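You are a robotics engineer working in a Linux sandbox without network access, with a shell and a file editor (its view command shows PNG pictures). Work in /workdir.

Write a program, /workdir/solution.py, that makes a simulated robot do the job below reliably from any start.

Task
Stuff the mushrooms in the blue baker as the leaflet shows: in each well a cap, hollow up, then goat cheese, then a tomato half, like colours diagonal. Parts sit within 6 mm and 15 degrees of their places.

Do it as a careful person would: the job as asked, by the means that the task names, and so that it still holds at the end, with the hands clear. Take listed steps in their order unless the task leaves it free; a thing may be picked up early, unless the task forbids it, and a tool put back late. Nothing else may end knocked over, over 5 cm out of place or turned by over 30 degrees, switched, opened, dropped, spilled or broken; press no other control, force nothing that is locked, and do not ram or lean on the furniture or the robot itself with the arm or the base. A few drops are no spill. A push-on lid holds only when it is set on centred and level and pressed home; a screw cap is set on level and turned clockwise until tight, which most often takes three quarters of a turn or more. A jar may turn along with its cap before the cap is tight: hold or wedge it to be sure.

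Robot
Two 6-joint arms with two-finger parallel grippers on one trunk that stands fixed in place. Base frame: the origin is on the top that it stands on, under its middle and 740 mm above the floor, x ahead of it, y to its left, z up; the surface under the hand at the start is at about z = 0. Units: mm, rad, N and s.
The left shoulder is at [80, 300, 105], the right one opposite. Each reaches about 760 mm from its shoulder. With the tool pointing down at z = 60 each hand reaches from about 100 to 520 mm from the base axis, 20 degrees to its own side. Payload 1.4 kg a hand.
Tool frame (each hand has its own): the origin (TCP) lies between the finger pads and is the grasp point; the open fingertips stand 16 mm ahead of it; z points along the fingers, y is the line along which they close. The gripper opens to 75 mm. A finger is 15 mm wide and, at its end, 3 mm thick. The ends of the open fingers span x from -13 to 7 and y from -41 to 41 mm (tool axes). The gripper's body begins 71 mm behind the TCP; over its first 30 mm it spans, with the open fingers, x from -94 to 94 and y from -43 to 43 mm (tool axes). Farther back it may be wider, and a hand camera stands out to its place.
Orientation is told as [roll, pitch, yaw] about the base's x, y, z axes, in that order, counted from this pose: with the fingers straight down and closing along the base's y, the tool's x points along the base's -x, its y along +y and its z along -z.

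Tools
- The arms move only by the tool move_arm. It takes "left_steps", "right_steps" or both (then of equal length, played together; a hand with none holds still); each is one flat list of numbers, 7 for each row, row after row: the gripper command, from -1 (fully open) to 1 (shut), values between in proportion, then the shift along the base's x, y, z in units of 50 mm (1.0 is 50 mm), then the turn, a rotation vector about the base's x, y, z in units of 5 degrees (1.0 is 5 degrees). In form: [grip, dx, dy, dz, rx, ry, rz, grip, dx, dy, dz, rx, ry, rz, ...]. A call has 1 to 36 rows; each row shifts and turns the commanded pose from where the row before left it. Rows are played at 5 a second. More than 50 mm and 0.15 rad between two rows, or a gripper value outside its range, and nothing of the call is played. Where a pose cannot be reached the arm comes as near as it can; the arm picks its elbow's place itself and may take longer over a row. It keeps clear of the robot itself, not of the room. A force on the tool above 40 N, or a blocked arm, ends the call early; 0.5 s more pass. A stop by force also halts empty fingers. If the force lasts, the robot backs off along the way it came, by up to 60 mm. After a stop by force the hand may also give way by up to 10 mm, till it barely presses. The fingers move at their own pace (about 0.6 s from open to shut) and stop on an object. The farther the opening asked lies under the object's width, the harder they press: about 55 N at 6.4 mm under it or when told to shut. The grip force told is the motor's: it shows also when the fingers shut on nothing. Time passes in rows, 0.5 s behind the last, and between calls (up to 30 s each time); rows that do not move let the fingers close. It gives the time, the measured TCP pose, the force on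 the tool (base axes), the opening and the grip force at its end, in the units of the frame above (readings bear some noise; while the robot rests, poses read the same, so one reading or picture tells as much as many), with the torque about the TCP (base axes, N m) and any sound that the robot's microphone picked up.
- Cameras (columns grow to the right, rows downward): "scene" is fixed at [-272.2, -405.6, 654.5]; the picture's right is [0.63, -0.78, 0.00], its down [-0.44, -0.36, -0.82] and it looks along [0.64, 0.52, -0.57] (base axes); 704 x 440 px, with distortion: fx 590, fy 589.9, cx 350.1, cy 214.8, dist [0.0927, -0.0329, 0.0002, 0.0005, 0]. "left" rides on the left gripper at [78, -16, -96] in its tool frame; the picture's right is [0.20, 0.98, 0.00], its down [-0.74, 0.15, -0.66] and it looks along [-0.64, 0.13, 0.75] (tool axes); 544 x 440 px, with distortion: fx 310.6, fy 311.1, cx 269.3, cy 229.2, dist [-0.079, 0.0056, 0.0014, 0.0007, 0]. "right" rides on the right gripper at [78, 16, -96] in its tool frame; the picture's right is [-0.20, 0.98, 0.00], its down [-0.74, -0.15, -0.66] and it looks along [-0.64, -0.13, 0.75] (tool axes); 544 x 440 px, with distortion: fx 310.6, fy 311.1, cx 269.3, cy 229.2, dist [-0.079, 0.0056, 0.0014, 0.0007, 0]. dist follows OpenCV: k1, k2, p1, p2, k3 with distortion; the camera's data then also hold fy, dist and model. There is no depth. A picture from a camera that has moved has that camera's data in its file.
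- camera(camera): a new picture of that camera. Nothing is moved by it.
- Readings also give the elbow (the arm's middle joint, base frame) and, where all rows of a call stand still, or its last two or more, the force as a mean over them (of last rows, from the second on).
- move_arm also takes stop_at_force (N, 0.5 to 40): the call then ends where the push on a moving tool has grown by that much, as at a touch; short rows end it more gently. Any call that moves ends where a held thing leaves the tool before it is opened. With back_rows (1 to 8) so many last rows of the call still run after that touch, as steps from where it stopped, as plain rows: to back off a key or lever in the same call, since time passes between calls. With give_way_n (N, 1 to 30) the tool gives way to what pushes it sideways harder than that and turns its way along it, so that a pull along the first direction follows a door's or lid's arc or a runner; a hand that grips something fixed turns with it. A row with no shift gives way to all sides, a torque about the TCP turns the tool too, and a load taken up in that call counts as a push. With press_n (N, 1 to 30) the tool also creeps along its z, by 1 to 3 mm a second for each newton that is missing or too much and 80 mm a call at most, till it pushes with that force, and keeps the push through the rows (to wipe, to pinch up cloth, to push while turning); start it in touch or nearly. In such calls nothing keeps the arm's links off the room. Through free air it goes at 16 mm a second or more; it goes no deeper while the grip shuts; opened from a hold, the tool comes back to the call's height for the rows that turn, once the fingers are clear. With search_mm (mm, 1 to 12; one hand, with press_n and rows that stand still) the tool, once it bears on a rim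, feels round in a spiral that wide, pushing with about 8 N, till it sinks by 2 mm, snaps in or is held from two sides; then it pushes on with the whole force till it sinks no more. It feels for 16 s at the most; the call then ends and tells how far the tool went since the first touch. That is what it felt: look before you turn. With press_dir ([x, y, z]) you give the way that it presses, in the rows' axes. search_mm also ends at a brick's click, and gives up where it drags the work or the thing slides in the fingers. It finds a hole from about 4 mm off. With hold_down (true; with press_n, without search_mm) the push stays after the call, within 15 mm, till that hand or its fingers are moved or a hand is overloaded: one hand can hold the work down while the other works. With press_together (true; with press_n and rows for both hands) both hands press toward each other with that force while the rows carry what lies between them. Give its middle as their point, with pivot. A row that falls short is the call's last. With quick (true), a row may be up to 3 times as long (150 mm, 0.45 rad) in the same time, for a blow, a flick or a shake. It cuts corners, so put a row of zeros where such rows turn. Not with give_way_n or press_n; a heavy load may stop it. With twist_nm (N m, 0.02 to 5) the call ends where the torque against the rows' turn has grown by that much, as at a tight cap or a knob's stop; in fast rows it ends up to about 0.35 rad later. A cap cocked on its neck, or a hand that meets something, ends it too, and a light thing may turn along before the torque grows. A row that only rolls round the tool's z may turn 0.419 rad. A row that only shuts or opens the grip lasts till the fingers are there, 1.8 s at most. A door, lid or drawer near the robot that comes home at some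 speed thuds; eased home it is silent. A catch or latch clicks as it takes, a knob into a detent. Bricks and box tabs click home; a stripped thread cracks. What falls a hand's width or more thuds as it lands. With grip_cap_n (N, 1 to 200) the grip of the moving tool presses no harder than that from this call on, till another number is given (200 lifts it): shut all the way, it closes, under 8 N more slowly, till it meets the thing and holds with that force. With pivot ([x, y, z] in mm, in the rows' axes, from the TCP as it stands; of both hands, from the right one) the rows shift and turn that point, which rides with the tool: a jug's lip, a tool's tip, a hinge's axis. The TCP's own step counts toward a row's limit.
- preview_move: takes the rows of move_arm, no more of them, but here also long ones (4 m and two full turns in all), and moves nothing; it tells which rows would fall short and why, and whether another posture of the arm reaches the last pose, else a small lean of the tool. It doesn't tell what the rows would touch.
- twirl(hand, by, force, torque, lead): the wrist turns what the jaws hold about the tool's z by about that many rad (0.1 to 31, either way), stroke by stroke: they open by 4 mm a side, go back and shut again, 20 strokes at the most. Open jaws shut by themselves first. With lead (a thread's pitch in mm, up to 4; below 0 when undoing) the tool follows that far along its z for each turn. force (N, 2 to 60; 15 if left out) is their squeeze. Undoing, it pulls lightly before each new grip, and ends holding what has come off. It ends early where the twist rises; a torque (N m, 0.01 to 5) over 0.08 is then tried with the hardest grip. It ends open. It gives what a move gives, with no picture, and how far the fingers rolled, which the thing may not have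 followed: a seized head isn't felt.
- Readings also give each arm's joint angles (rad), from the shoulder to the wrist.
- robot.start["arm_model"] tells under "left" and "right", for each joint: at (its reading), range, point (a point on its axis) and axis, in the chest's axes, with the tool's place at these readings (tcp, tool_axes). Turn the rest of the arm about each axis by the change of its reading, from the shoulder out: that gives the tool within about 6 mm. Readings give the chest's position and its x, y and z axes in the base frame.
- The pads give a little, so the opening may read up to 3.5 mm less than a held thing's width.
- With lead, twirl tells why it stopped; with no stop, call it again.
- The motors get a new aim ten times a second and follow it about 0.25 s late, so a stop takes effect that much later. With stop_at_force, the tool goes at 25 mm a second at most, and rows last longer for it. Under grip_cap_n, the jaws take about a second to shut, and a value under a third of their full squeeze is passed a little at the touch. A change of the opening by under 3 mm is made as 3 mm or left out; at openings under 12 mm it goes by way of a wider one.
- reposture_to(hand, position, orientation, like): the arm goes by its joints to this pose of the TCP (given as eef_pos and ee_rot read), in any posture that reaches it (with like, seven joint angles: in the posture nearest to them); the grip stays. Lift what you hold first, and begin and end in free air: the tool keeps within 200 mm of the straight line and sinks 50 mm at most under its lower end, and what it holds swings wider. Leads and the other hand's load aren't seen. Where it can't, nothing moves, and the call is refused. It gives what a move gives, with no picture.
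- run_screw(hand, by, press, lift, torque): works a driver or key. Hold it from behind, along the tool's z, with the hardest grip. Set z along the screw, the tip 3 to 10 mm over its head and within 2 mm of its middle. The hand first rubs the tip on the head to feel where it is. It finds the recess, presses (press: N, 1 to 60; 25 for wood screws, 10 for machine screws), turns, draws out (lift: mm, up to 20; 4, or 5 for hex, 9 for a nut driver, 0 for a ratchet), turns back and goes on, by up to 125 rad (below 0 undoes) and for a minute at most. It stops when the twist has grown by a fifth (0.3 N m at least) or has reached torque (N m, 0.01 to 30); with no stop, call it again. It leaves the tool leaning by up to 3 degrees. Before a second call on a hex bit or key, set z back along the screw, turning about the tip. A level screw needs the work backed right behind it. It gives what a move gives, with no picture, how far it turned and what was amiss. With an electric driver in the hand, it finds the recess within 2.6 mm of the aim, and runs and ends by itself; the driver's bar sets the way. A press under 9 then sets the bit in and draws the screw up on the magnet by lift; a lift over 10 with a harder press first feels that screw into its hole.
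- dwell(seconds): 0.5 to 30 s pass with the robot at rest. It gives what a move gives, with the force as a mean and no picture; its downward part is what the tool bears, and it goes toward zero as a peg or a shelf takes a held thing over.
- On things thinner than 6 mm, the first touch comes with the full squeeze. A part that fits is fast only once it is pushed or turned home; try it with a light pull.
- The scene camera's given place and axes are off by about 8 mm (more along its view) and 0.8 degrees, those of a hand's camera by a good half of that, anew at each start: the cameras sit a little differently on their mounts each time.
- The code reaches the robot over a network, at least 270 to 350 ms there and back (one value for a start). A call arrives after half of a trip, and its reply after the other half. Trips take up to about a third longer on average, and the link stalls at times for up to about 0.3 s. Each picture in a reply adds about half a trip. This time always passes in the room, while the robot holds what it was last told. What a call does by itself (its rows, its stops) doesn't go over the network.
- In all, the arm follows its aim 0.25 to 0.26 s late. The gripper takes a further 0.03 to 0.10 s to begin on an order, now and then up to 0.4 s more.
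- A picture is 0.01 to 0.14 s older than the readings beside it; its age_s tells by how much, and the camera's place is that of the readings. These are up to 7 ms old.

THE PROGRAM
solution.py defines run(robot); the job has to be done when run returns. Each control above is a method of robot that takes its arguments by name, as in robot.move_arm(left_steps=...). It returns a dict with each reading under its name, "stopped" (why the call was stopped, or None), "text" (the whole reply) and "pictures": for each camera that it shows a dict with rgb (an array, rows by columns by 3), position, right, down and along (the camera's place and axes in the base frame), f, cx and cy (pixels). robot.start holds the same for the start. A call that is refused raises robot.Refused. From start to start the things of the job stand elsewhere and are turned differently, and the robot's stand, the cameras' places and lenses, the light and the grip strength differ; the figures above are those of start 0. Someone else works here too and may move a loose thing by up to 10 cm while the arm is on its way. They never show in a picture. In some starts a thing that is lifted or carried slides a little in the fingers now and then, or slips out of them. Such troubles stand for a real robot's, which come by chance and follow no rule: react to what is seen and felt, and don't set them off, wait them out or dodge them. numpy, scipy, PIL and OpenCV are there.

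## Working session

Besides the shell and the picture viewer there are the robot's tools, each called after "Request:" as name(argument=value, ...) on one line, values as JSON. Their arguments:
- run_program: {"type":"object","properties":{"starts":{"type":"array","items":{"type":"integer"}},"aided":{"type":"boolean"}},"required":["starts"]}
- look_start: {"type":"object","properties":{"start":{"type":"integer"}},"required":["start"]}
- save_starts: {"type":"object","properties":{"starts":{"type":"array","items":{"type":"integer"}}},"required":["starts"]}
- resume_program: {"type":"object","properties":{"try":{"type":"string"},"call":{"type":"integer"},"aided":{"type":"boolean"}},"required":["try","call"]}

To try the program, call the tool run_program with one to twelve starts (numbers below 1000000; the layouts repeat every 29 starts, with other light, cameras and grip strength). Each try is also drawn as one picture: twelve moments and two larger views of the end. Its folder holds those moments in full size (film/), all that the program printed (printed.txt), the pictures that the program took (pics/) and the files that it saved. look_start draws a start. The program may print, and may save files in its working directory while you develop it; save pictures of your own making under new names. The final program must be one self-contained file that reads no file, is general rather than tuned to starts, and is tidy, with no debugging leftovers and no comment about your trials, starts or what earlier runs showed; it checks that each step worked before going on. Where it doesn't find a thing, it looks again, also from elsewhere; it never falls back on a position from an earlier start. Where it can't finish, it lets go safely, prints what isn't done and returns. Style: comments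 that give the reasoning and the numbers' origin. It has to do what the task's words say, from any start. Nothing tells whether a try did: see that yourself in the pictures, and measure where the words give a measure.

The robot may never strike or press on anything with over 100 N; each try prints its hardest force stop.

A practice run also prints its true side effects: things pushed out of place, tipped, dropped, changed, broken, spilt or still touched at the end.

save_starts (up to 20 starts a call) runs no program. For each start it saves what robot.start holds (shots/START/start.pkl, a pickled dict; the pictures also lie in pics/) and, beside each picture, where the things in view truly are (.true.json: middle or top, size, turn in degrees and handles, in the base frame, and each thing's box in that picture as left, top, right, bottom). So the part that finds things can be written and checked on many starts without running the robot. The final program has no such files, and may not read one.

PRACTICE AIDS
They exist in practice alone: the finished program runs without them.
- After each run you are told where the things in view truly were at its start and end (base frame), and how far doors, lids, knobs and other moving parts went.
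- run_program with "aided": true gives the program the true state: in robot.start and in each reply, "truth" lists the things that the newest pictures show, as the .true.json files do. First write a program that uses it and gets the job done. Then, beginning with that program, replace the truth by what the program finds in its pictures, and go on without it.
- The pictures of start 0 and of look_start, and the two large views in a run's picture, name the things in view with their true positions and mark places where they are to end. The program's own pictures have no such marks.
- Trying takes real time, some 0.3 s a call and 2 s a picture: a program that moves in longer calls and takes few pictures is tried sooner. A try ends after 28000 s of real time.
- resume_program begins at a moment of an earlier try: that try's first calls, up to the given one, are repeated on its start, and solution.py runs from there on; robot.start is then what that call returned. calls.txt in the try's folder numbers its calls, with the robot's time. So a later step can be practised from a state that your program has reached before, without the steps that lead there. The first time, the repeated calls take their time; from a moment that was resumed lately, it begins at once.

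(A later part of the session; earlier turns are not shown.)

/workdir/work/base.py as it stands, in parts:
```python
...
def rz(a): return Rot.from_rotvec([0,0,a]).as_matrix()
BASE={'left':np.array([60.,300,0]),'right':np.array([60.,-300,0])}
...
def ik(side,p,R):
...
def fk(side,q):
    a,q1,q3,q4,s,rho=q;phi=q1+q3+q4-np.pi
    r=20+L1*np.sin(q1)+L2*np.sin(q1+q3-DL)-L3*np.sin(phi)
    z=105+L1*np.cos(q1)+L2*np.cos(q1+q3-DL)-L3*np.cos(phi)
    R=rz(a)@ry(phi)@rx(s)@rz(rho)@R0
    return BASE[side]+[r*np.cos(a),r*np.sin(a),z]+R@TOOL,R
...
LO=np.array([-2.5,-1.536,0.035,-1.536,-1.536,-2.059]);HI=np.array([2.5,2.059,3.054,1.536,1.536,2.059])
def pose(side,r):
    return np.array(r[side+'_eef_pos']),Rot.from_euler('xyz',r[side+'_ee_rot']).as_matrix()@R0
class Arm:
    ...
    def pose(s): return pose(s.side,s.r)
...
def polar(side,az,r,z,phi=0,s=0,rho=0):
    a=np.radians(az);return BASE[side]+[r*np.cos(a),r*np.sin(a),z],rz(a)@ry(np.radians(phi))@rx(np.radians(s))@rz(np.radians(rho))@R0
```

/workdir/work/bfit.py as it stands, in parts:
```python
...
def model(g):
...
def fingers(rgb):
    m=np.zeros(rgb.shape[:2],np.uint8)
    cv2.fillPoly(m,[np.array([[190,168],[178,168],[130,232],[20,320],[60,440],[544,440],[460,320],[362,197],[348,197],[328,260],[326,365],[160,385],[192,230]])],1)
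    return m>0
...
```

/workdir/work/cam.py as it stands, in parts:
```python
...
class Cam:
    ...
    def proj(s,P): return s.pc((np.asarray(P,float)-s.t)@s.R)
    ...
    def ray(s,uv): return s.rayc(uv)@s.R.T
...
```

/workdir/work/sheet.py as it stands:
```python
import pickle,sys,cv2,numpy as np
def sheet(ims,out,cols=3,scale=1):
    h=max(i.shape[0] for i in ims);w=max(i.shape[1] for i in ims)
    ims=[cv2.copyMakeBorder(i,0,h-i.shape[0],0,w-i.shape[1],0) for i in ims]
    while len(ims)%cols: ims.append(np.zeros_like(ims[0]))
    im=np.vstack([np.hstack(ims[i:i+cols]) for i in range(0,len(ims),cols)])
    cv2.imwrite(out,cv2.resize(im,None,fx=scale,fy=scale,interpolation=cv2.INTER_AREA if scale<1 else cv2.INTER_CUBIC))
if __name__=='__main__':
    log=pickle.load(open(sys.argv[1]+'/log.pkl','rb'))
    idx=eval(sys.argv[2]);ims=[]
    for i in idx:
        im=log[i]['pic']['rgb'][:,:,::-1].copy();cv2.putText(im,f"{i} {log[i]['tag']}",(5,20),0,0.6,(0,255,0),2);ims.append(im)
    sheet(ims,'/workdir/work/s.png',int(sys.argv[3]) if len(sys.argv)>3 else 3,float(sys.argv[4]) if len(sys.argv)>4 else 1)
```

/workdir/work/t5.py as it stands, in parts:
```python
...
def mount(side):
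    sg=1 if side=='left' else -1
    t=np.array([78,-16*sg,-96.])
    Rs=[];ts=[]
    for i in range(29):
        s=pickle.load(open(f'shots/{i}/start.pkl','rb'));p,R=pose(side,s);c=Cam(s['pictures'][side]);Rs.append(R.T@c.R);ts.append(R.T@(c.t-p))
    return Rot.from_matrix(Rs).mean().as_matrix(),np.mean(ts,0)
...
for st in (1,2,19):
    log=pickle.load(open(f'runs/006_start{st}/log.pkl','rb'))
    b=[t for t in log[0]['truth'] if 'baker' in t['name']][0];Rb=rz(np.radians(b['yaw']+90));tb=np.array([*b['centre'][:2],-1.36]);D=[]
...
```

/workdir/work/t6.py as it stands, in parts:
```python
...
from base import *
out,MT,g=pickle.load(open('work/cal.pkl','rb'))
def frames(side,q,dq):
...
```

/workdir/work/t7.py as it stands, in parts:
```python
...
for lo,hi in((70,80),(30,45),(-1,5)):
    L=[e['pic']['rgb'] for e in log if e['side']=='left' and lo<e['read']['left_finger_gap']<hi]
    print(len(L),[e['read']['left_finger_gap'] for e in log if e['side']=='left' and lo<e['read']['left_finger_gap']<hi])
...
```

View /workdir/work/s.png

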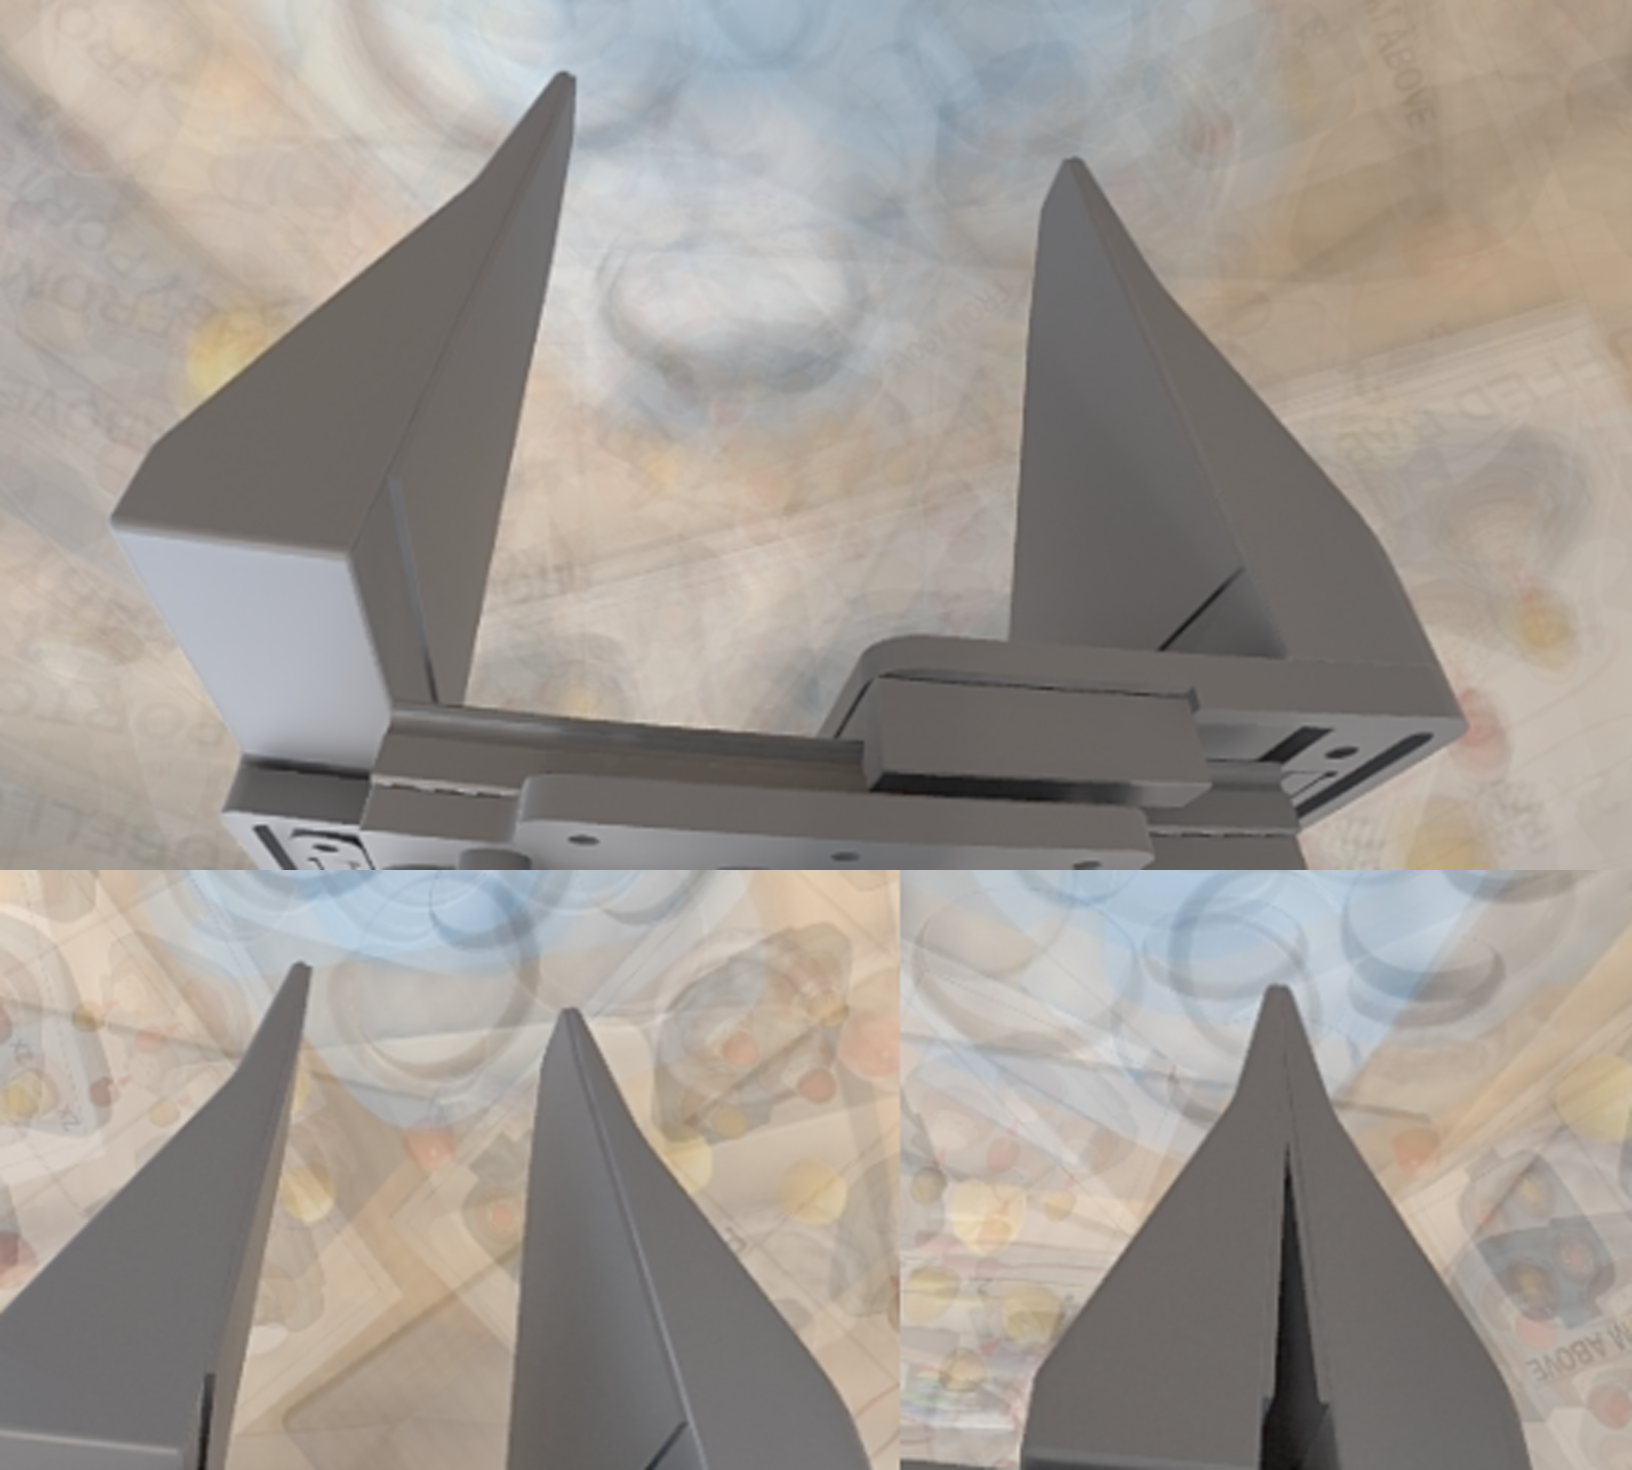

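```bash
cd /workdir; cat > work/t8.py <<'E'
from bfit import *
out,MT,g=pickle.load(open('work/cal.pkl','rb'))
S=[] # (side, key, gap, list of rgb, pic)
for st in (1,2,19):
    log=pickle.load(open(f'runs/006_start{st}/log.pkl','rb'))
    for side in('left','right'):
        for lo,hi in((70,80),(30,45),(-1,5)):
            L=[e for e in log if e['side']==side and lo<e['read'][side+'_finger_gap']<hi]
            S.append((side,(st,side),L[0]['read'][side+'_finger_gap'],np.mean([np.log(e['pic']['rgb']+8.) for e in L],0),L[0]['pic']))
for i in range(29):
    if i in(1,2,19): continue
    s=pickle.load(open(f'shots/{i}/start.pkl','rb'))
    for side in('left','right'): S.append((side,(i,side),75.,np.log(s['pictures'][side]['rgb']+8.),s['pictures'][side]))
keys=sorted({s[1] for s in S})
def cam(pic,side,m): 
    Rm,tm=MT[side];return Cam(pic,Rot.from_rotvec(m[:3]).as_matrix()@Rm,tm+m[3:])
c=cam(S[0][4],'left',np.array([-.007,-.005,0,3.9,-3.7,-3]))
def tri(a,b): return least_squares(lambda p:np.r_[c.proj([p[0],-37.5-p[1],p[2]])-a,c.proj([p[0],37.5+p[1],p[2]])-b],[0,0,0.])
for a,b in(((188.3,173.7),(357.7,202)),((157,210.7),(389,245.7)),((50.7,298.7),(458,328)),((191,189.7),(347.3,218.7))):
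    r=tri(a,b);print(r.x.round(1),r.fun.round(1))
V=[tri(*ab).x for ab in(((186,174),(360,203)),((157,210.7),(389,245.7)),((50.7,298.7),(458,328)),((191,189.7),(347.3,218.7)))]
ti=V[0].copy();ti[1]=0
d=c.ray([336.3,361.3]);e=c.t+d*(38.5-c.t[1])/d[1];print(e);e[1]-=37.5
V=np.array([e,V[3],ti,V[0],V[1],V[2]]);V[1,1]=0
def pts(V,gap):
    P=[];T=[];Sg=[];K=[]
    for sg in(-1,1):
        W=(V+[0,gap/2,0])*[1,sg,1]
        for k,n in enumerate((16,3,2,8,14)):
            u=(np.arange(n)+.5)/n
            if k==0: u=0.25+.73*u
            if k==4: u=0.08+.72*u
            P.append(W[k]+u[:,None]*(W[k+1]-W[k]));T.append(np.tile((W[k+1]-W[k])/np.linalg.norm(W[k+1]-W[k]),(n,1)));Sg+=[sg]*n;K+=[k]*n
    return np.vstack(P),np.vstack(T),np.array(Sg),np.array(K)
def meas(s,V,m,rng):
    c=cam(s[4],s[0],m);P,T,Sg,K=pts(V,s[2]);uv=c.proj(P);t=c.proj(P+.1*T)-uv;t/=np.linalg.norm(t,axis=1)[:,None];n=np.c_[t[:,1],-t[:,0]]*Sg[:,None]
    o=np.arange(-rng-1,rng+1.1,.5);Q=uv[:,None]+n[:,None]*o[None,:,None]
    L=cv2.GaussianBlur(s[3].mean(2),(0,0),.7);v=map_coordinates(np.exp(L),[Q[...,1],Q[...,0]],order=1,mode='nearest');d=np.gradient(v,axis=1)
    j=d[:,1:-1].argmax(1)+1;i=np.arange(len(j));y0,y1,y2=d[i,j-1],d[i,j],d[i,j+1];off=o[j]+.25*np.clip((y0-y2)/(y0-2*y1+y2-1e-9),-2,2)
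    ok=(y1>1.5)&((K>1)|(s[2]>70))&((K!=2)|(s[2]>10))
    return ok,uv+n*off[:,None],n
sd=np.array([.008]*3+[4.5]*3);M={k:np.zeros(6) for k in keys}
def coarse(s):
    best=None;L=cv2.GaussianBlur(s[3].mean(2),(0,0),1.5);gx,gy=cv2.Sobel(L,-1,1,0)/8,cv2.Sobel(L,-1,0,1)/8
    c=cam(s[4],s[0],np.zeros(6));P,T,Sg,K=pts(V,s[2]);uv=c.proj(P);t=c.proj(P+.1*T)-uv;t/=np.linalg.norm(t,axis=1)[:,None];n=np.c_[t[:,1],-t[:,0]]*Sg[:,None]
    G=np.stack(np.meshgrid(*[np.arange(-13,13.1,1)]*3),-1).reshape(-1,3);Q=c.proj(P[None]-G[:,None]).round().astype(int).clip(0,[543,439])
    sc=np.clip(gx[Q[...,1],Q[...,0]]*n[:,0]+gy[Q[...,1],Q[...,0]]*n[:,1],-.02,.06).sum(1);return np.r_[0,0,0,G[sc.argmax()]]
for s in S:
    if s[2]>70: M[s[1]]=coarse(s)
from scipy.sparse import lil_matrix
for rng in (5,3,2,2):
    Z=[meas(s,V,M[s[1]],rng) for s in S]
    def f(x):
        V=x[:18].reshape(6,3);m=x[18:].reshape(-1,6);o=[]
        for s,(ok,q,n) in zip(S,Z): o.append(((cam(s[4],s[0],m[keys.index(s[1])]).proj(pts(V,s[2])[0][ok])-q[ok])*n[ok]).sum(1))
        return np.r_[np.concatenate(o),(m/sd).ravel()*.4,((V-V0)/10).ravel(),(V[2]-V[3])[[0,2]]*3,V[[1,2],1]*3,(V[1]-V[2])[2]*.3]
    V0=V.copy();x=np.r_[V.ravel(),np.concatenate([M[k] for k in keys])];nr=len(f(x));J=lil_matrix((nr,len(x)));J[:,:18]=1;i=0
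    for s,z in zip(S,Z): k=18+6*keys.index(s[1]);J[i:i+z[0].sum(),k:k+6]=1;i+=z[0].sum()
    for k in range(6*len(keys)): J[i+k,18+k]=1
    r=least_squares(f,x,jac_sparsity=J,loss='soft_l1',f_scale=.5,x_scale='jac',max_nfev=25);V=r.x[:18].reshape(6,3);M={k:r.x[18+6*i:24+6*i] for i,k in enumerate(keys)}
    print(np.median(abs(r.fun)))
print(V.round(1));m=np.array(list(M.values()));print(np.median(m,0).round(3),m.std(0).round(3))
for k in keys:
    if k[0] in(0,1,2,19): print(k,np.degrees(M[k][:3]).round(1),M[k][3:].round(1))
E
python3 work/t8.py
```

```text
[ 4.8  2.4 18.9] [ 0.  -0.3 -0.1  0.3]
[  6.9   7.9 -11.7] [ 0.  -0.2 -0.   0.2]
[ -6.1  33.5 -42.5] [ 1.  -7.3 -0.7  8.9]
[-4.7  0.9 19. ] [-0.3  1.7  0.3 -1.8]
[-46.75680551  38.5        -34.90314217]
0.1985232474730364
0.2060285317495547
0.21334285675303793
0.20617658214422183
[[-42.6   0.6 -31.9]
 [ -4.2  -1.1  12.3]
 [  7.3  -0.8  13.8]
 [  8.1   1.8  13.9]
 [  8.7   6.3 -13.7]
 [  7.1  37.3 -84.6]]
[-0.001 -0.    -0.    -0.231 -0.497  0.31 ] [6.000e-03 6.000e-03 4.000e-03 3.974e+00 2.713e+00 4.340e+00]
(0, 'left') [-0.4  0.4 -0.4] [ 2.8 -1.9 -3. ]
(0, 'right') [ 0.2  0.2 -0.2] [ 1.  -2.7 -3.2]
(1, 'left') [-0.4 -0.   0.3] [ 3.4 -2.2 -3.9]
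(1, 'right') [ 0.1 -0.   0.3] [-0.4 -2.4  2.3]
(2, 'left') [-0.2  0.2 -0.2] [ 3.7 -1.8  0.8]
(2, 'right') [ 0.2 -0.2 -0.4] [ 0.6 -0.6 -1.6]
(19, 'left') [ 0.3 -0.1  0.6] [-4.8 -2.6  2.6]
(19, 'right') [-0.1 -0.2  0.1] [ 7.1  0.7 -7.6]
```

```bash
cd /workdir; cat > work/t9.py <<'E'
exec(open('work/t8.py').read().replace("for rng in (5,3,2,2):","for rng in (5,3):").replace("print(","(lambda *a:0)("))
from base import *
Z=[meas(s,V,M[s[1]],2) for s in S]
cal=[(st,side) for st in out for side in('left','right')];sk=np.r_[np.radians([.5,.6,.6,2,1.5,2.5]),6,6,6]
Pb=model(g)[0];nk=len(keys);V0=V.copy()
def f(x,J=None):
    V=x[:18].reshape(6,3);m=x[18:18+6*nk].reshape(-1,6);kin=x[18+6*nk:-9].reshape(-1,9);bk=x[-9:].reshape(3,3);o=[];cols=[]
    for s,(ok,q,n) in zip(S,Z):
        k=keys.index(s[1]);o.append(((cam(s[4],s[0],m[k]).proj(pts(V,s[2])[0][ok])-q[ok])*n[ok]).sum(1));cols.append(list(range(18))+list(range(18+6*k,24+6*k)))
    for j,(st,side) in enumerate(cal):
        D,Rb,tb=out[st];k=keys.index((st,side));b=bk[j//2];Pw=Pb@(rz(b[2])@Rb).T+tb+[b[0],b[1],0];Rm,tm=MT[side]
        for d in D:
            if d['side']!=side: continue
            p,R=fk(side,d['q']+kin[j,:6]);ok,uv,nn,K=d['M']
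            o.append(((Cam(d['pic'],R@Rot.from_rotvec(m[k,:3]).as_matrix()@Rm,p+R@(tm+m[k,3:])+kin[j,6:]).proj(Pw[ok])-uv[ok])*nn[ok]).sum(1)[::3]*.3)
            cols.append(list(range(18+6*k,24+6*k))+list(range(18+6*nk+9*j,27+6*nk+9*j))+list(range(len(x)-9+3*(j//2),len(x)-6+3*(j//2))))
    pr=np.r_[((V-V0)/10).ravel(),(m/sd).ravel()*.4,(kin/sk).ravel()*.4,(bk/[.4,.4,.005]).ravel()*.4]
    ex=np.r_[(V[2]-V[3])[[0,2]]*3,(V[1]-V[2])[2]*.3]
    if J:
        J=lil_matrix((sum(map(len,o))+len(pr)+3,len(x)));i=0
        for a,c in zip(o,cols):
            for cc in c: J[i:i+len(a),cc]=1
            i+=len(a)
        for k in range(len(x)): J[i+k,k]=1
        J[-3:,:18]=1;return J
    return np.r_[np.concatenate(o),pr,ex]
x=np.r_[V.ravel(),np.concatenate([M[k] for k in keys]),np.zeros(9*6+9)]
J=f(x,True)
from scipy.optimize._numdiff import approx_derivative,group_columns
gr=group_columns(J)
for it in range(12):
    r=f(x);A=approx_derivative(f,x,method='2-point',abs_step=1e-5,sparsity=(J,gr)).toarray();w=1/np.sqrt(1+(r/.7)**2);w[-len(x)-3:]=1
    x=x-np.linalg.solve(A.T@(A*w[:,None]),A.T@(w*r))
print(np.median(abs(f(x))));print(x[:18].reshape(6,3).round(1));m=x[18:18+6*nk].reshape(-1,6)
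for side in('left','right'):
    mm=m[[k[1]==side for k in keys]];print(side,mm.mean(0).round(3),mm.std(0).round(3))
for j,k in enumerate(cal): kin=x[18+6*nk:-9].reshape(-1,9)[j];print(k,np.degrees(m[keys.index(k),:3]).round(1),m[keys.index(k),3:].round(1),np.degrees(kin[:6]).round(1),kin[6:].round(1))
E
time python3 work/t9.py
```

```text
0.20931613560341408
[[-43.4   0.7 -35.2]
 [ -3.7  -1.1   9.4]
 [  7.7  -0.9  10.7]
 [  8.3   1.8  11. ]
 [  9.    6.3 -16.8]
 [  5.8  37.  -82.4]]
left [-2.000e-03 -0.000e+00 -0.000e+00  2.350e-01  7.590e-01 -2.524e+00] [4.000e-03 6.000e-03 5.000e-03 4.117e+00 2.379e+00 4.441e+00]
right [-2.000e-03 -3.000e-03 -0.000e+00  1.630e-01 -9.380e-01 -2.765e+00] [7.000e-03 6.000e-03 4.000e-03 3.962e+00 2.607e+00 4.165e+00]
(1, 'left') [-0.2 -0.4  0.6] [ 4.4 -1.5 -6.4] [-0.5 -0.4  0.2  1.9  1.5 -0.3] [ 8.8 -0.9 -4.8]
(1, 'right') [ 0.2 -0.3  0.3] [ 0.3 -2.2 -0.2] [-0.  -0.3  0.5  1.6 -1.  -1.9] [ 5.9 -0.3 -4.4]
(2, 'left') [-0.2  0.1  0.1] [ 4.2 -1.6 -1.9] [-0.2  0.1  0.4 -1.4  0.3 -2.3] [-2.7 -0.7 -1. ]
(2, 'right') [ 0.2 -0.2 -0.6] [ 1.1 -0.8 -4.6] [ 0.3  0.6 -0.3 -0.1 -1.   4.2] [-2.1  1.6 -1.1]
(19, 'left') [ 0.3 -0.5  0.9] [-3.8 -2.1  0. ] [ 0.3 -0.1  0.4 -1.6 -0.7  1. ] [-4.9  1.2 -1.4]
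(19, 'right') [ 0.  -0.3  0.1] [ 7.4  1.  -9.8] [-0.4  0.3  0.2  2.4  1.1 -1.6] [ 8.6 -4.7 -3.4]
real	0m30.401s
user	0m30.869s
sys	0m1.417s
```

```bash
cd /workdir
cat > work/t10.py <<'E'
from bfit import *
ims=[]
for i in (1,2,5,28):
    s=pickle.load(open(f'shots/{i}/start.pkl','rb'));c=Cam(s['pictures']['scene']);im=c.rgb[:,:,::-1].copy()
    for y,z,col in((500,0,(0,255,0)),(550,0,(0,255,255)),(550,-740,(255,0,0)),(600,-740,(0,0,255))):
        uv=c.proj(np.array([[x,y,z] for x in range(-500 if z else -100,700,15)]))
        for p in uv: cv2.circle(im,tuple(p.astype(int)),1,col,-1)
    ims.append(im[:,:352])
sheet(ims,'work/s.png',4,1.2)
E
python3 work/t10.py
```

```text
(no output)
```

View /workdir/work/s.png

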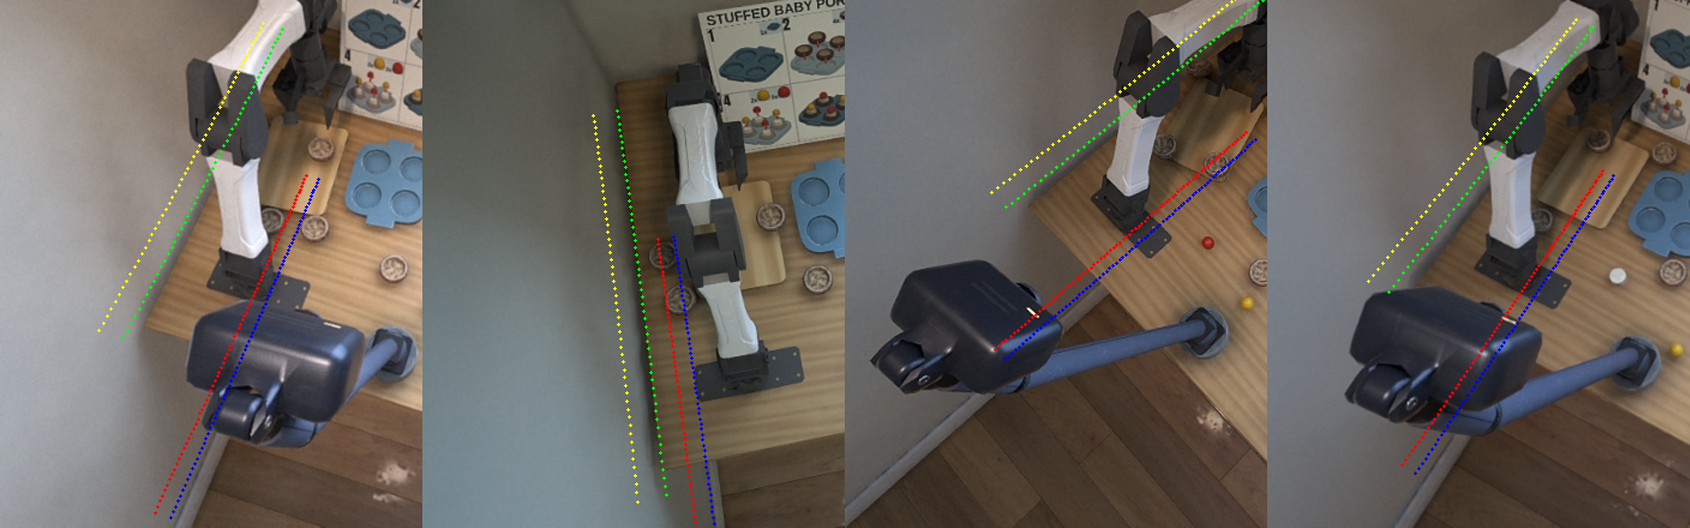

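```bash
cd /workdir
cat > work/t11.py <<'E'
from bfit import *
from base import *
import itertools
out,MT,g=pickle.load(open('work/cal.pkl','rb'))
pic=pickle.load(open('shots/0/start.pkl','rb'))['pictures']['left']
fm={'left':cv2.dilate(fingers(pic['rgb']).astype(np.uint8),np.ones((41,41)))>0};fm['right']=fm['left'][:,::-1]
X,Y=np.meshgrid(np.arange(50,600,15),np.arange(-290,620,15),indexing='ij');G=np.stack([X,Y,X*0+15],-1).reshape(-1,3).astype(float)
keep=(np.hypot(G[:,0],G[:,1])>75)&(np.hypot(G[:,0]-60,abs(G[:,1])-300)>95)&~((G[:,0]>500)&(G[:,1]>50)&(G[:,1]<300))&~((G[:,0]>520)&(G[:,1]>300))&~((G[:,0]<100)&(abs(G[:,1])>190))
HAND=np.array([(0,41,16),(0,-41,16),(-94,62,-71),(-94,-62,-71),(12,62,-71),(12,-62,-71),(100,0,-96),(-44,0,-166),(-110,0,-170),(-44,0,-260)],float)
def cover(side,p,R):
    q=ik(side,p,R)
    if q is None or (q<LO+.08).any() or (q>HI-.08).any(): return None
    P=HAND@R.T+p
    if P[:,1].max()>470 or ((P[:,0]>450+.55*P[:,2])&(P[:,2]<300)).any() or np.hypot(P[:,0],P[:,1]).min()<110 or np.hypot(*(P[:,:2]-BASE[side][:2]).T).min()<70 or P[:,2].min()<110 or P[:,1].min()<-430: return None
    Rm,tm=MT[side];c=Cam(pic,R@Rm,p+R@tm);C=(G-c.t)@c.R;uv=c.proj(G);d=np.linalg.norm(C,axis=1)
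    ok=(C[:,2]>.6*d)&(uv>35).all(1)&(uv<[509,405]).all(1);u=uv.clip(0,[543,439]).astype(int);ok&=~fm[side][u[:,1],u[:,0]]
    cosi=(c.t[2]-15)/d
    for ob,rad in(([0,0],60),(BASE['left'][:2],60),(BASE['right'][:2],60)):
        a=G[:,:2]-c.t[:2];t=np.clip(((ob-c.t[:2])*a).sum(1)/(a*a).sum(1),0,1);ok&=~((np.linalg.norm(c.t[:2]+a*t[:,None]-ob,axis=1)<rad)&(c.t[2]*(1-t)<(1000 if ob[0]==0 else 200)))
    return ok*np.clip((cosi-.5)/.25,0,1)*np.clip((600-d)/150,0,1)
C=[];K=[]
for side,azs in(('left',range(-90,40,15)),('right',range(0,90,15))):
    for az,r,z,(phi,s,rho) in itertools.product(azs,(130,200,270,340),(140,170,200,230),[(0,0,0),(-10,0,0),(0,0,45),(0,0,-45),(0,0,90),(0,0,-90),(0,25,90),(0,-25,-90),(0,-25,90),(0,25,-90),(-15,25,90),(-15,-25,-90),(-15,-25,90),(-15,25,-90)]):
        c=cover(side,*polar(side,az,r,z,phi,s,rho))
        if c is not None: C.append(c[keep]);K.append((side,az,r,z,phi,s,rho))
C=np.array(C);print(len(C))
def val(t): return (np.minimum(t,1)*3+np.minimum(t,2)).sum(-1)
for n in (8,10):
    sel=[]
    for i in range(n): sel.append(val(C[sel].sum(0)+C).argmax())
    for it in range(5):
        for i in range(n): sel[i]=val(C[sel[:i]+sel[i+1:]].sum(0)+C).argmax()
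    t=C[sel].sum(0);print(n,sorted(K[i] for i in sel),(t>.5).mean(),(t>1.4).mean())
im=np.zeros(len(G));im[keep]=t+1
for row in im.reshape(X.shape)[::-2,::-1]: print(''.join(' .123456789'[0 if v==0 else int(round(v))] for v in row))
E
python3 work/t11.py
```

```text
530
8 [('left', -45, 340, 200, -15, -25, 90), ('left', -30, 270, 200, -15, -25, 90), ('left', 0, 200, 140, 0, 0, 45), ('left', 15, 340, 200, -15, 25, -90), ('left', 30, 270, 200, -15, 25, -90), ('right', 15, 340, 140, 0, -25, 90), ('right', 30, 270, 200, -15, 25, -90), ('right', 60, 270, 200, -15, 25, -90)] 0.9079655543595264 0.49946178686759957
10 [('left', -60, 270, 200, -15, -25, 90), ('left', -45, 340, 200, -15, -25, 90), ('left', -30, 270, 200, -15, -25, 90), ('left', 15, 270, 200, -15, 25, -90), ('left', 15, 340, 200, -15, 25, -90), ('left', 30, 200, 140, 0, 0, -45), ('left', 30, 200, 170, -15, 25, -90), ('right', 15, 340, 140, 0, -25, 90), ('right', 30, 270, 200, -15, 25, -90), ('right', 60, 270, 200, -15, 25, -90)] 0.9413347685683531 0.6679224973089344
                                      .....111112221111111111
                                      11111222222211111111111
                                      22222332222211111111111
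.122222222221111111111122222.111.1112222222333222111111111111
..11333222222111111232222222211112111222222232222111111211112
.112233222222222222343321111222222211122222222213221111212222
1111223222223333323333222222232233322212222113344433323222222
1111112222223322333333332221333433442222221223554554432222222
1122211232223443333322222112223444443222222224555554433112222
12222221233344433322211.1222233333443322112234544333322212111
.222222223344444332111123222323333333332112333443332221122111
..12222222334444332111112222112233334332222234333322212222111
...1122222223322222222222111122233444433333343332222222111111
....11122222233222222322212222333334433333322332222221111....
.........1111121111112222122222223343333332222322111111111111
...........1111122       222223333333333222222222222222222   
.............111           22222223222322222111222222211     
                            11111111111111111111111111       
                            .11111111        11111111.       
```

```bash
cd /workdir; cat > work/t12.py <<'E'
src=open('work/t11.py').read();exec(src[:src.index('C=[];K=[]')])
def P(side,az,r,sg): return (side,az,r,min(200,130+r/4),-15,-25*sg,90*sg)
S=[P('left',*a) for a in[(-65,250,1),(-45,340,1),(-20,280,1),(5,280,1),(30,200,-1),(22,310,-1),(-5,340,-1),(-30,250,-1)]]+[P('right',*a) for a in[(20,350,1),(45,250,1),(65,250,-1),(35,330,-1)]]
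t=0
for s in S:
    c=cover(s[0],*polar(*s));print(s,None if c is None else c[keep].sum().round(),ik(s[0],*polar(*s)))
    if c is not None: t=t+c[keep]
print((t>.5).mean(),(t>1.4).mean())
im=np.zeros(len(G));im[keep]=t+1
for row in im.reshape(X.shape)[::-2,::-1]: print(''.join(' .123456789'[0 if v==0 else int(round(v))] for v in row))
E
python3 work/t12.py
```

```text
('left', -65, 250, 192.5, -15, -25, 90) 366.0 [-0.66248447 -0.11363632  1.81814028  1.41792243 -0.50414685  1.04539648]
('left', -45, 340, 200, -15, -25, 90) 453.0 [-0.43964119  0.18666722  1.47743304  1.38924121 -0.49735783  1.1891063 ]
('left', -20, 280, 200, -15, -25, 90) 363.0 [ 0.07225521 -0.01609483  1.69759029  1.41304649 -0.50246941  1.10319652]
('left', 5, 280, 200, -15, -25, 90) None [ 0.50858752 -0.01609483  1.69759029  1.41304649 -0.50246941  1.10319652]
('left', 30, 200, 180.0, -15, 25, -90) None [-0.06282828 -0.26439332  1.98915843  1.46077046  0.50272682 -0.91472652]
('left', 22, 310, 200, -15, 25, -90) 316.0 [ 0.00397433  0.08271804  1.59569476  1.39352129  0.5000589  -1.15023714]
('left', -5, 340, 200, -15, 25, -90) 247.0 [-0.43302344  0.18666722  1.47743304  1.38924121  0.49735783 -1.1891063 ]
('left', -30, 250, 192.5, -15, 25, -90) 341.0 [-0.99557832 -0.11363632  1.81814028  1.41792243  0.50414685 -1.04539648]
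('right', 20, 350, 200, -15, -25, 90) 317.0 [ 0.68468979  0.22268597  1.43381226  1.39137097 -0.49643711  1.20058568]
('right', 45, 250, 192.5, -15, -25, 90) None [ 1.25737771 -0.11363632  1.81814028  1.41792243 -0.50414685  1.04539648]
('right', 65, 250, 192.5, -15, 25, -90) 370.0 [ 0.66248447 -0.11363632  1.81814028  1.41792243  0.50414685 -1.04539648]
('right', 35, 330, 200, -15, 25, -90) 411.0 [ 0.2543712   0.15137856  1.5188523   1.38892471  0.49827307 -1.17693049]
0.8363832077502691 0.5182992465016146
                                      222112211..11111111111.
                                      22211221111.1111111111.
                                      3321121111112111111211.
111111111.....1222222222212223444444443311111111122222222221.
111111111111111332222222232223344544332112212222222233332221.
111111111111111333333322232233344453342222212222233333332221.
.11111111111111233332222332333355433452222222333344333322222.
...1111111111112222222112222334445432233222333445333212211111
....111111111..12222222222222335555442233333233444421..111111
......1111111....11111123322334444554223333323444322121111111
.......111111111122211222223334444443322333344443222222111111
.........111111111111123223432233344333223344333333222221....
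..........111111111..111133322223443333323443333323322222....
...........111......12333444433333433332443333332222222221111
...................1111122333433333333333322333222222211.....
................11       1122232332333332222233321......11   
................           11121112233322222222111111111     
                            11111111111222211111111111       
                            111111111        111111111       
```

```bash
cd /workdir; cat > work/t12.py <<'E'
src=open('work/t11.py').read();exec(src[:src.index('C=[];K=[]')])
PO={'far':(0.2,1.46,1.39),'near':(-0.3,2.0,1.45)}
C=[];K=[]
for side,azs in(('left',range(-90,40,5)),('right',range(-10,90,5))):
    for az in azs:
        for n,sg in itertools.product(PO,(1,-1)):
            c=cover(side,*fk(side,np.array([np.radians(az),*PO[n],-.5*sg,1.15*sg])))
            if c is not None: C.append(c[keep]);K.append((side,n,sg,az))
C=np.array(C)
def val(t): return (np.minimum(t,1)*4+np.minimum(t,2)).sum(-1)
for n in (10,12):
    sel=[]
    for i in range(n): sel.append(val(C[sel].sum(0)+C).argmax())
    for it in range(8):
        for i in range(n): sel[i]=val(C[sel[:i]+sel[i+1:]].sum(0)+C).argmax()
    t=C[sel].sum(0);print(n,sorted(K[i] for i in sel),(t>.5).mean(),(t>1.4).mean())
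im=np.zeros(len(G));im[keep]=t+1
for row in im.reshape(X.shape)[::-2,::-1]: print(''.join(' .123456789'[0 if v==0 else int(round(v))] for v in row))
E
python3 work/t12.py
```

```text
10 [('left', 'far', 1, -50), ('left', 'far', 1, -30), ('left', 'far', 1, 0), ('left', 'near', -1, -25), ('left', 'near', -1, -5), ('left', 'near', -1, 5), ('left', 'near', 1, 5), ('right', 'far', -1, 5), ('right', 'far', -1, 50), ('right', 'far', 1, 40)] 0.957481162540366 0.6781485468245425
12 [('left', 'far', -1, 0), ('left', 'far', 1, -50), ('left', 'far', 1, -30), ('left', 'far', 1, -15), ('left', 'near', -1, -35), ('left', 'near', -1, -10), ('left', 'near', -1, 5), ('left', 'near', 1, 10), ('right', 'far', -1, 10), ('right', 'far', -1, 50), ('right', 'far', 1, 40), ('right', 'near', -1, -5)] 0.9601722282023681 0.7841765339074274
                                      2222222221.11111111111.
                                      2222222211112111111112.
                                      1222222112222221113332.
22222222222223222222223344422211222.1111222211122443334333221
2222223222222222222222234222222222221112233443444444444422221
1133333222221222221111111222222333321222333444454444444333221
1223332222221121111211..121222333333234444444444444444333332.
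1122232222222.1122222222221.12233333224565544434443321223322.
1111223222222244333334433331122234432455666543333331112322222
1111122222333355555565554444222222332444455443333332122333333
1111112223333345555665444444322223322344444434333334223333333
1111111222233345533322233333333333322234433333433233344443222
..11111122223221123212333333322233323333332233432333233333222
....111112221121122221123344444444433332222222333333332322111
.....11111222122222322211114445554433322222211333333332111111
.......11112223333       222233444434323332222233333322211   
.........1122222           11223334333332222222333322111     
                            11112332232222222223321111       
                            1.....111        112111111       
```

```bash
cd /workdir
cat > work/t13.py <<'E'
from bfit import *
from base import *
def ring(c,im,C,u,v,r,col,k):
    a=np.linspace(0,2*np.pi,40)[:,None];uv=c.proj(np.array(C)+r*(np.cos(a)*u+np.sin(a)*v));cv2.polylines(im,[((uv+.5)*k).astype(np.int32)],True,col,1)
def ball(c,im,P,r,k,col=(0,255,0)):
    uv=c.proj(P);cv2.circle(im,tuple(((uv+.5)*k).astype(int)),int(k*r*c.K[0,0]/((P-c.t)@c.R)[2]),col,1)
ims=[];ex,ey,ez=np.eye(3)
for i,k in((14,2.4),(24,2.4)):
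    s=pickle.load(open(f'shots/{i}/start.pkl','rb'));c=Cam(s['pictures']['scene'])
    im=cv2.resize(((c.rgb[:,:,::-1]/255)**.65*255).astype(np.uint8),None,fx=k,fy=k,interpolation=cv2.INTER_CUBIC)
    for z,r in((0,45),(40,45),(80,35),(120,20),(200,20),(300,20),(500,20)): ring(c,im,[0,0,z],ex,ey,r,(0,255,255),k)
    for side in('left','right'):
        for z,r in((0,40),(60,40),(105,50)): ring(c,im,BASE[side]+[0,0,z],ex,ey,r,(0,255,255),k)
        p,R=pose(side,s);sg=1 if side=='left' else -1
        for P,r in(((78,-16*sg,-96),18),((-44,0,-115),33),((-44,0,-166),35),((-100,0,-166),32),((-44,0,-240),38)): ball(c,im,p+R@P,r,k)
        for z in(-71,-95): cv2.polylines(im,[((c.proj(np.array([(-94,62,z),(-94,-62,z),(12,-62,z),(12,62,z)])@R.T+p)+.5)*k).astype(np.int32)],True,(0,0,255),1)
        for y in(-39,39): ball(c,im,p+R@[0,y,16],2,k)
    ims.append(im)
cv2.imwrite('work/s.png',np.vstack([ims[0],ims[1][130:900]]))
E
python3 work/t13.py
```

```text
(no output)
```

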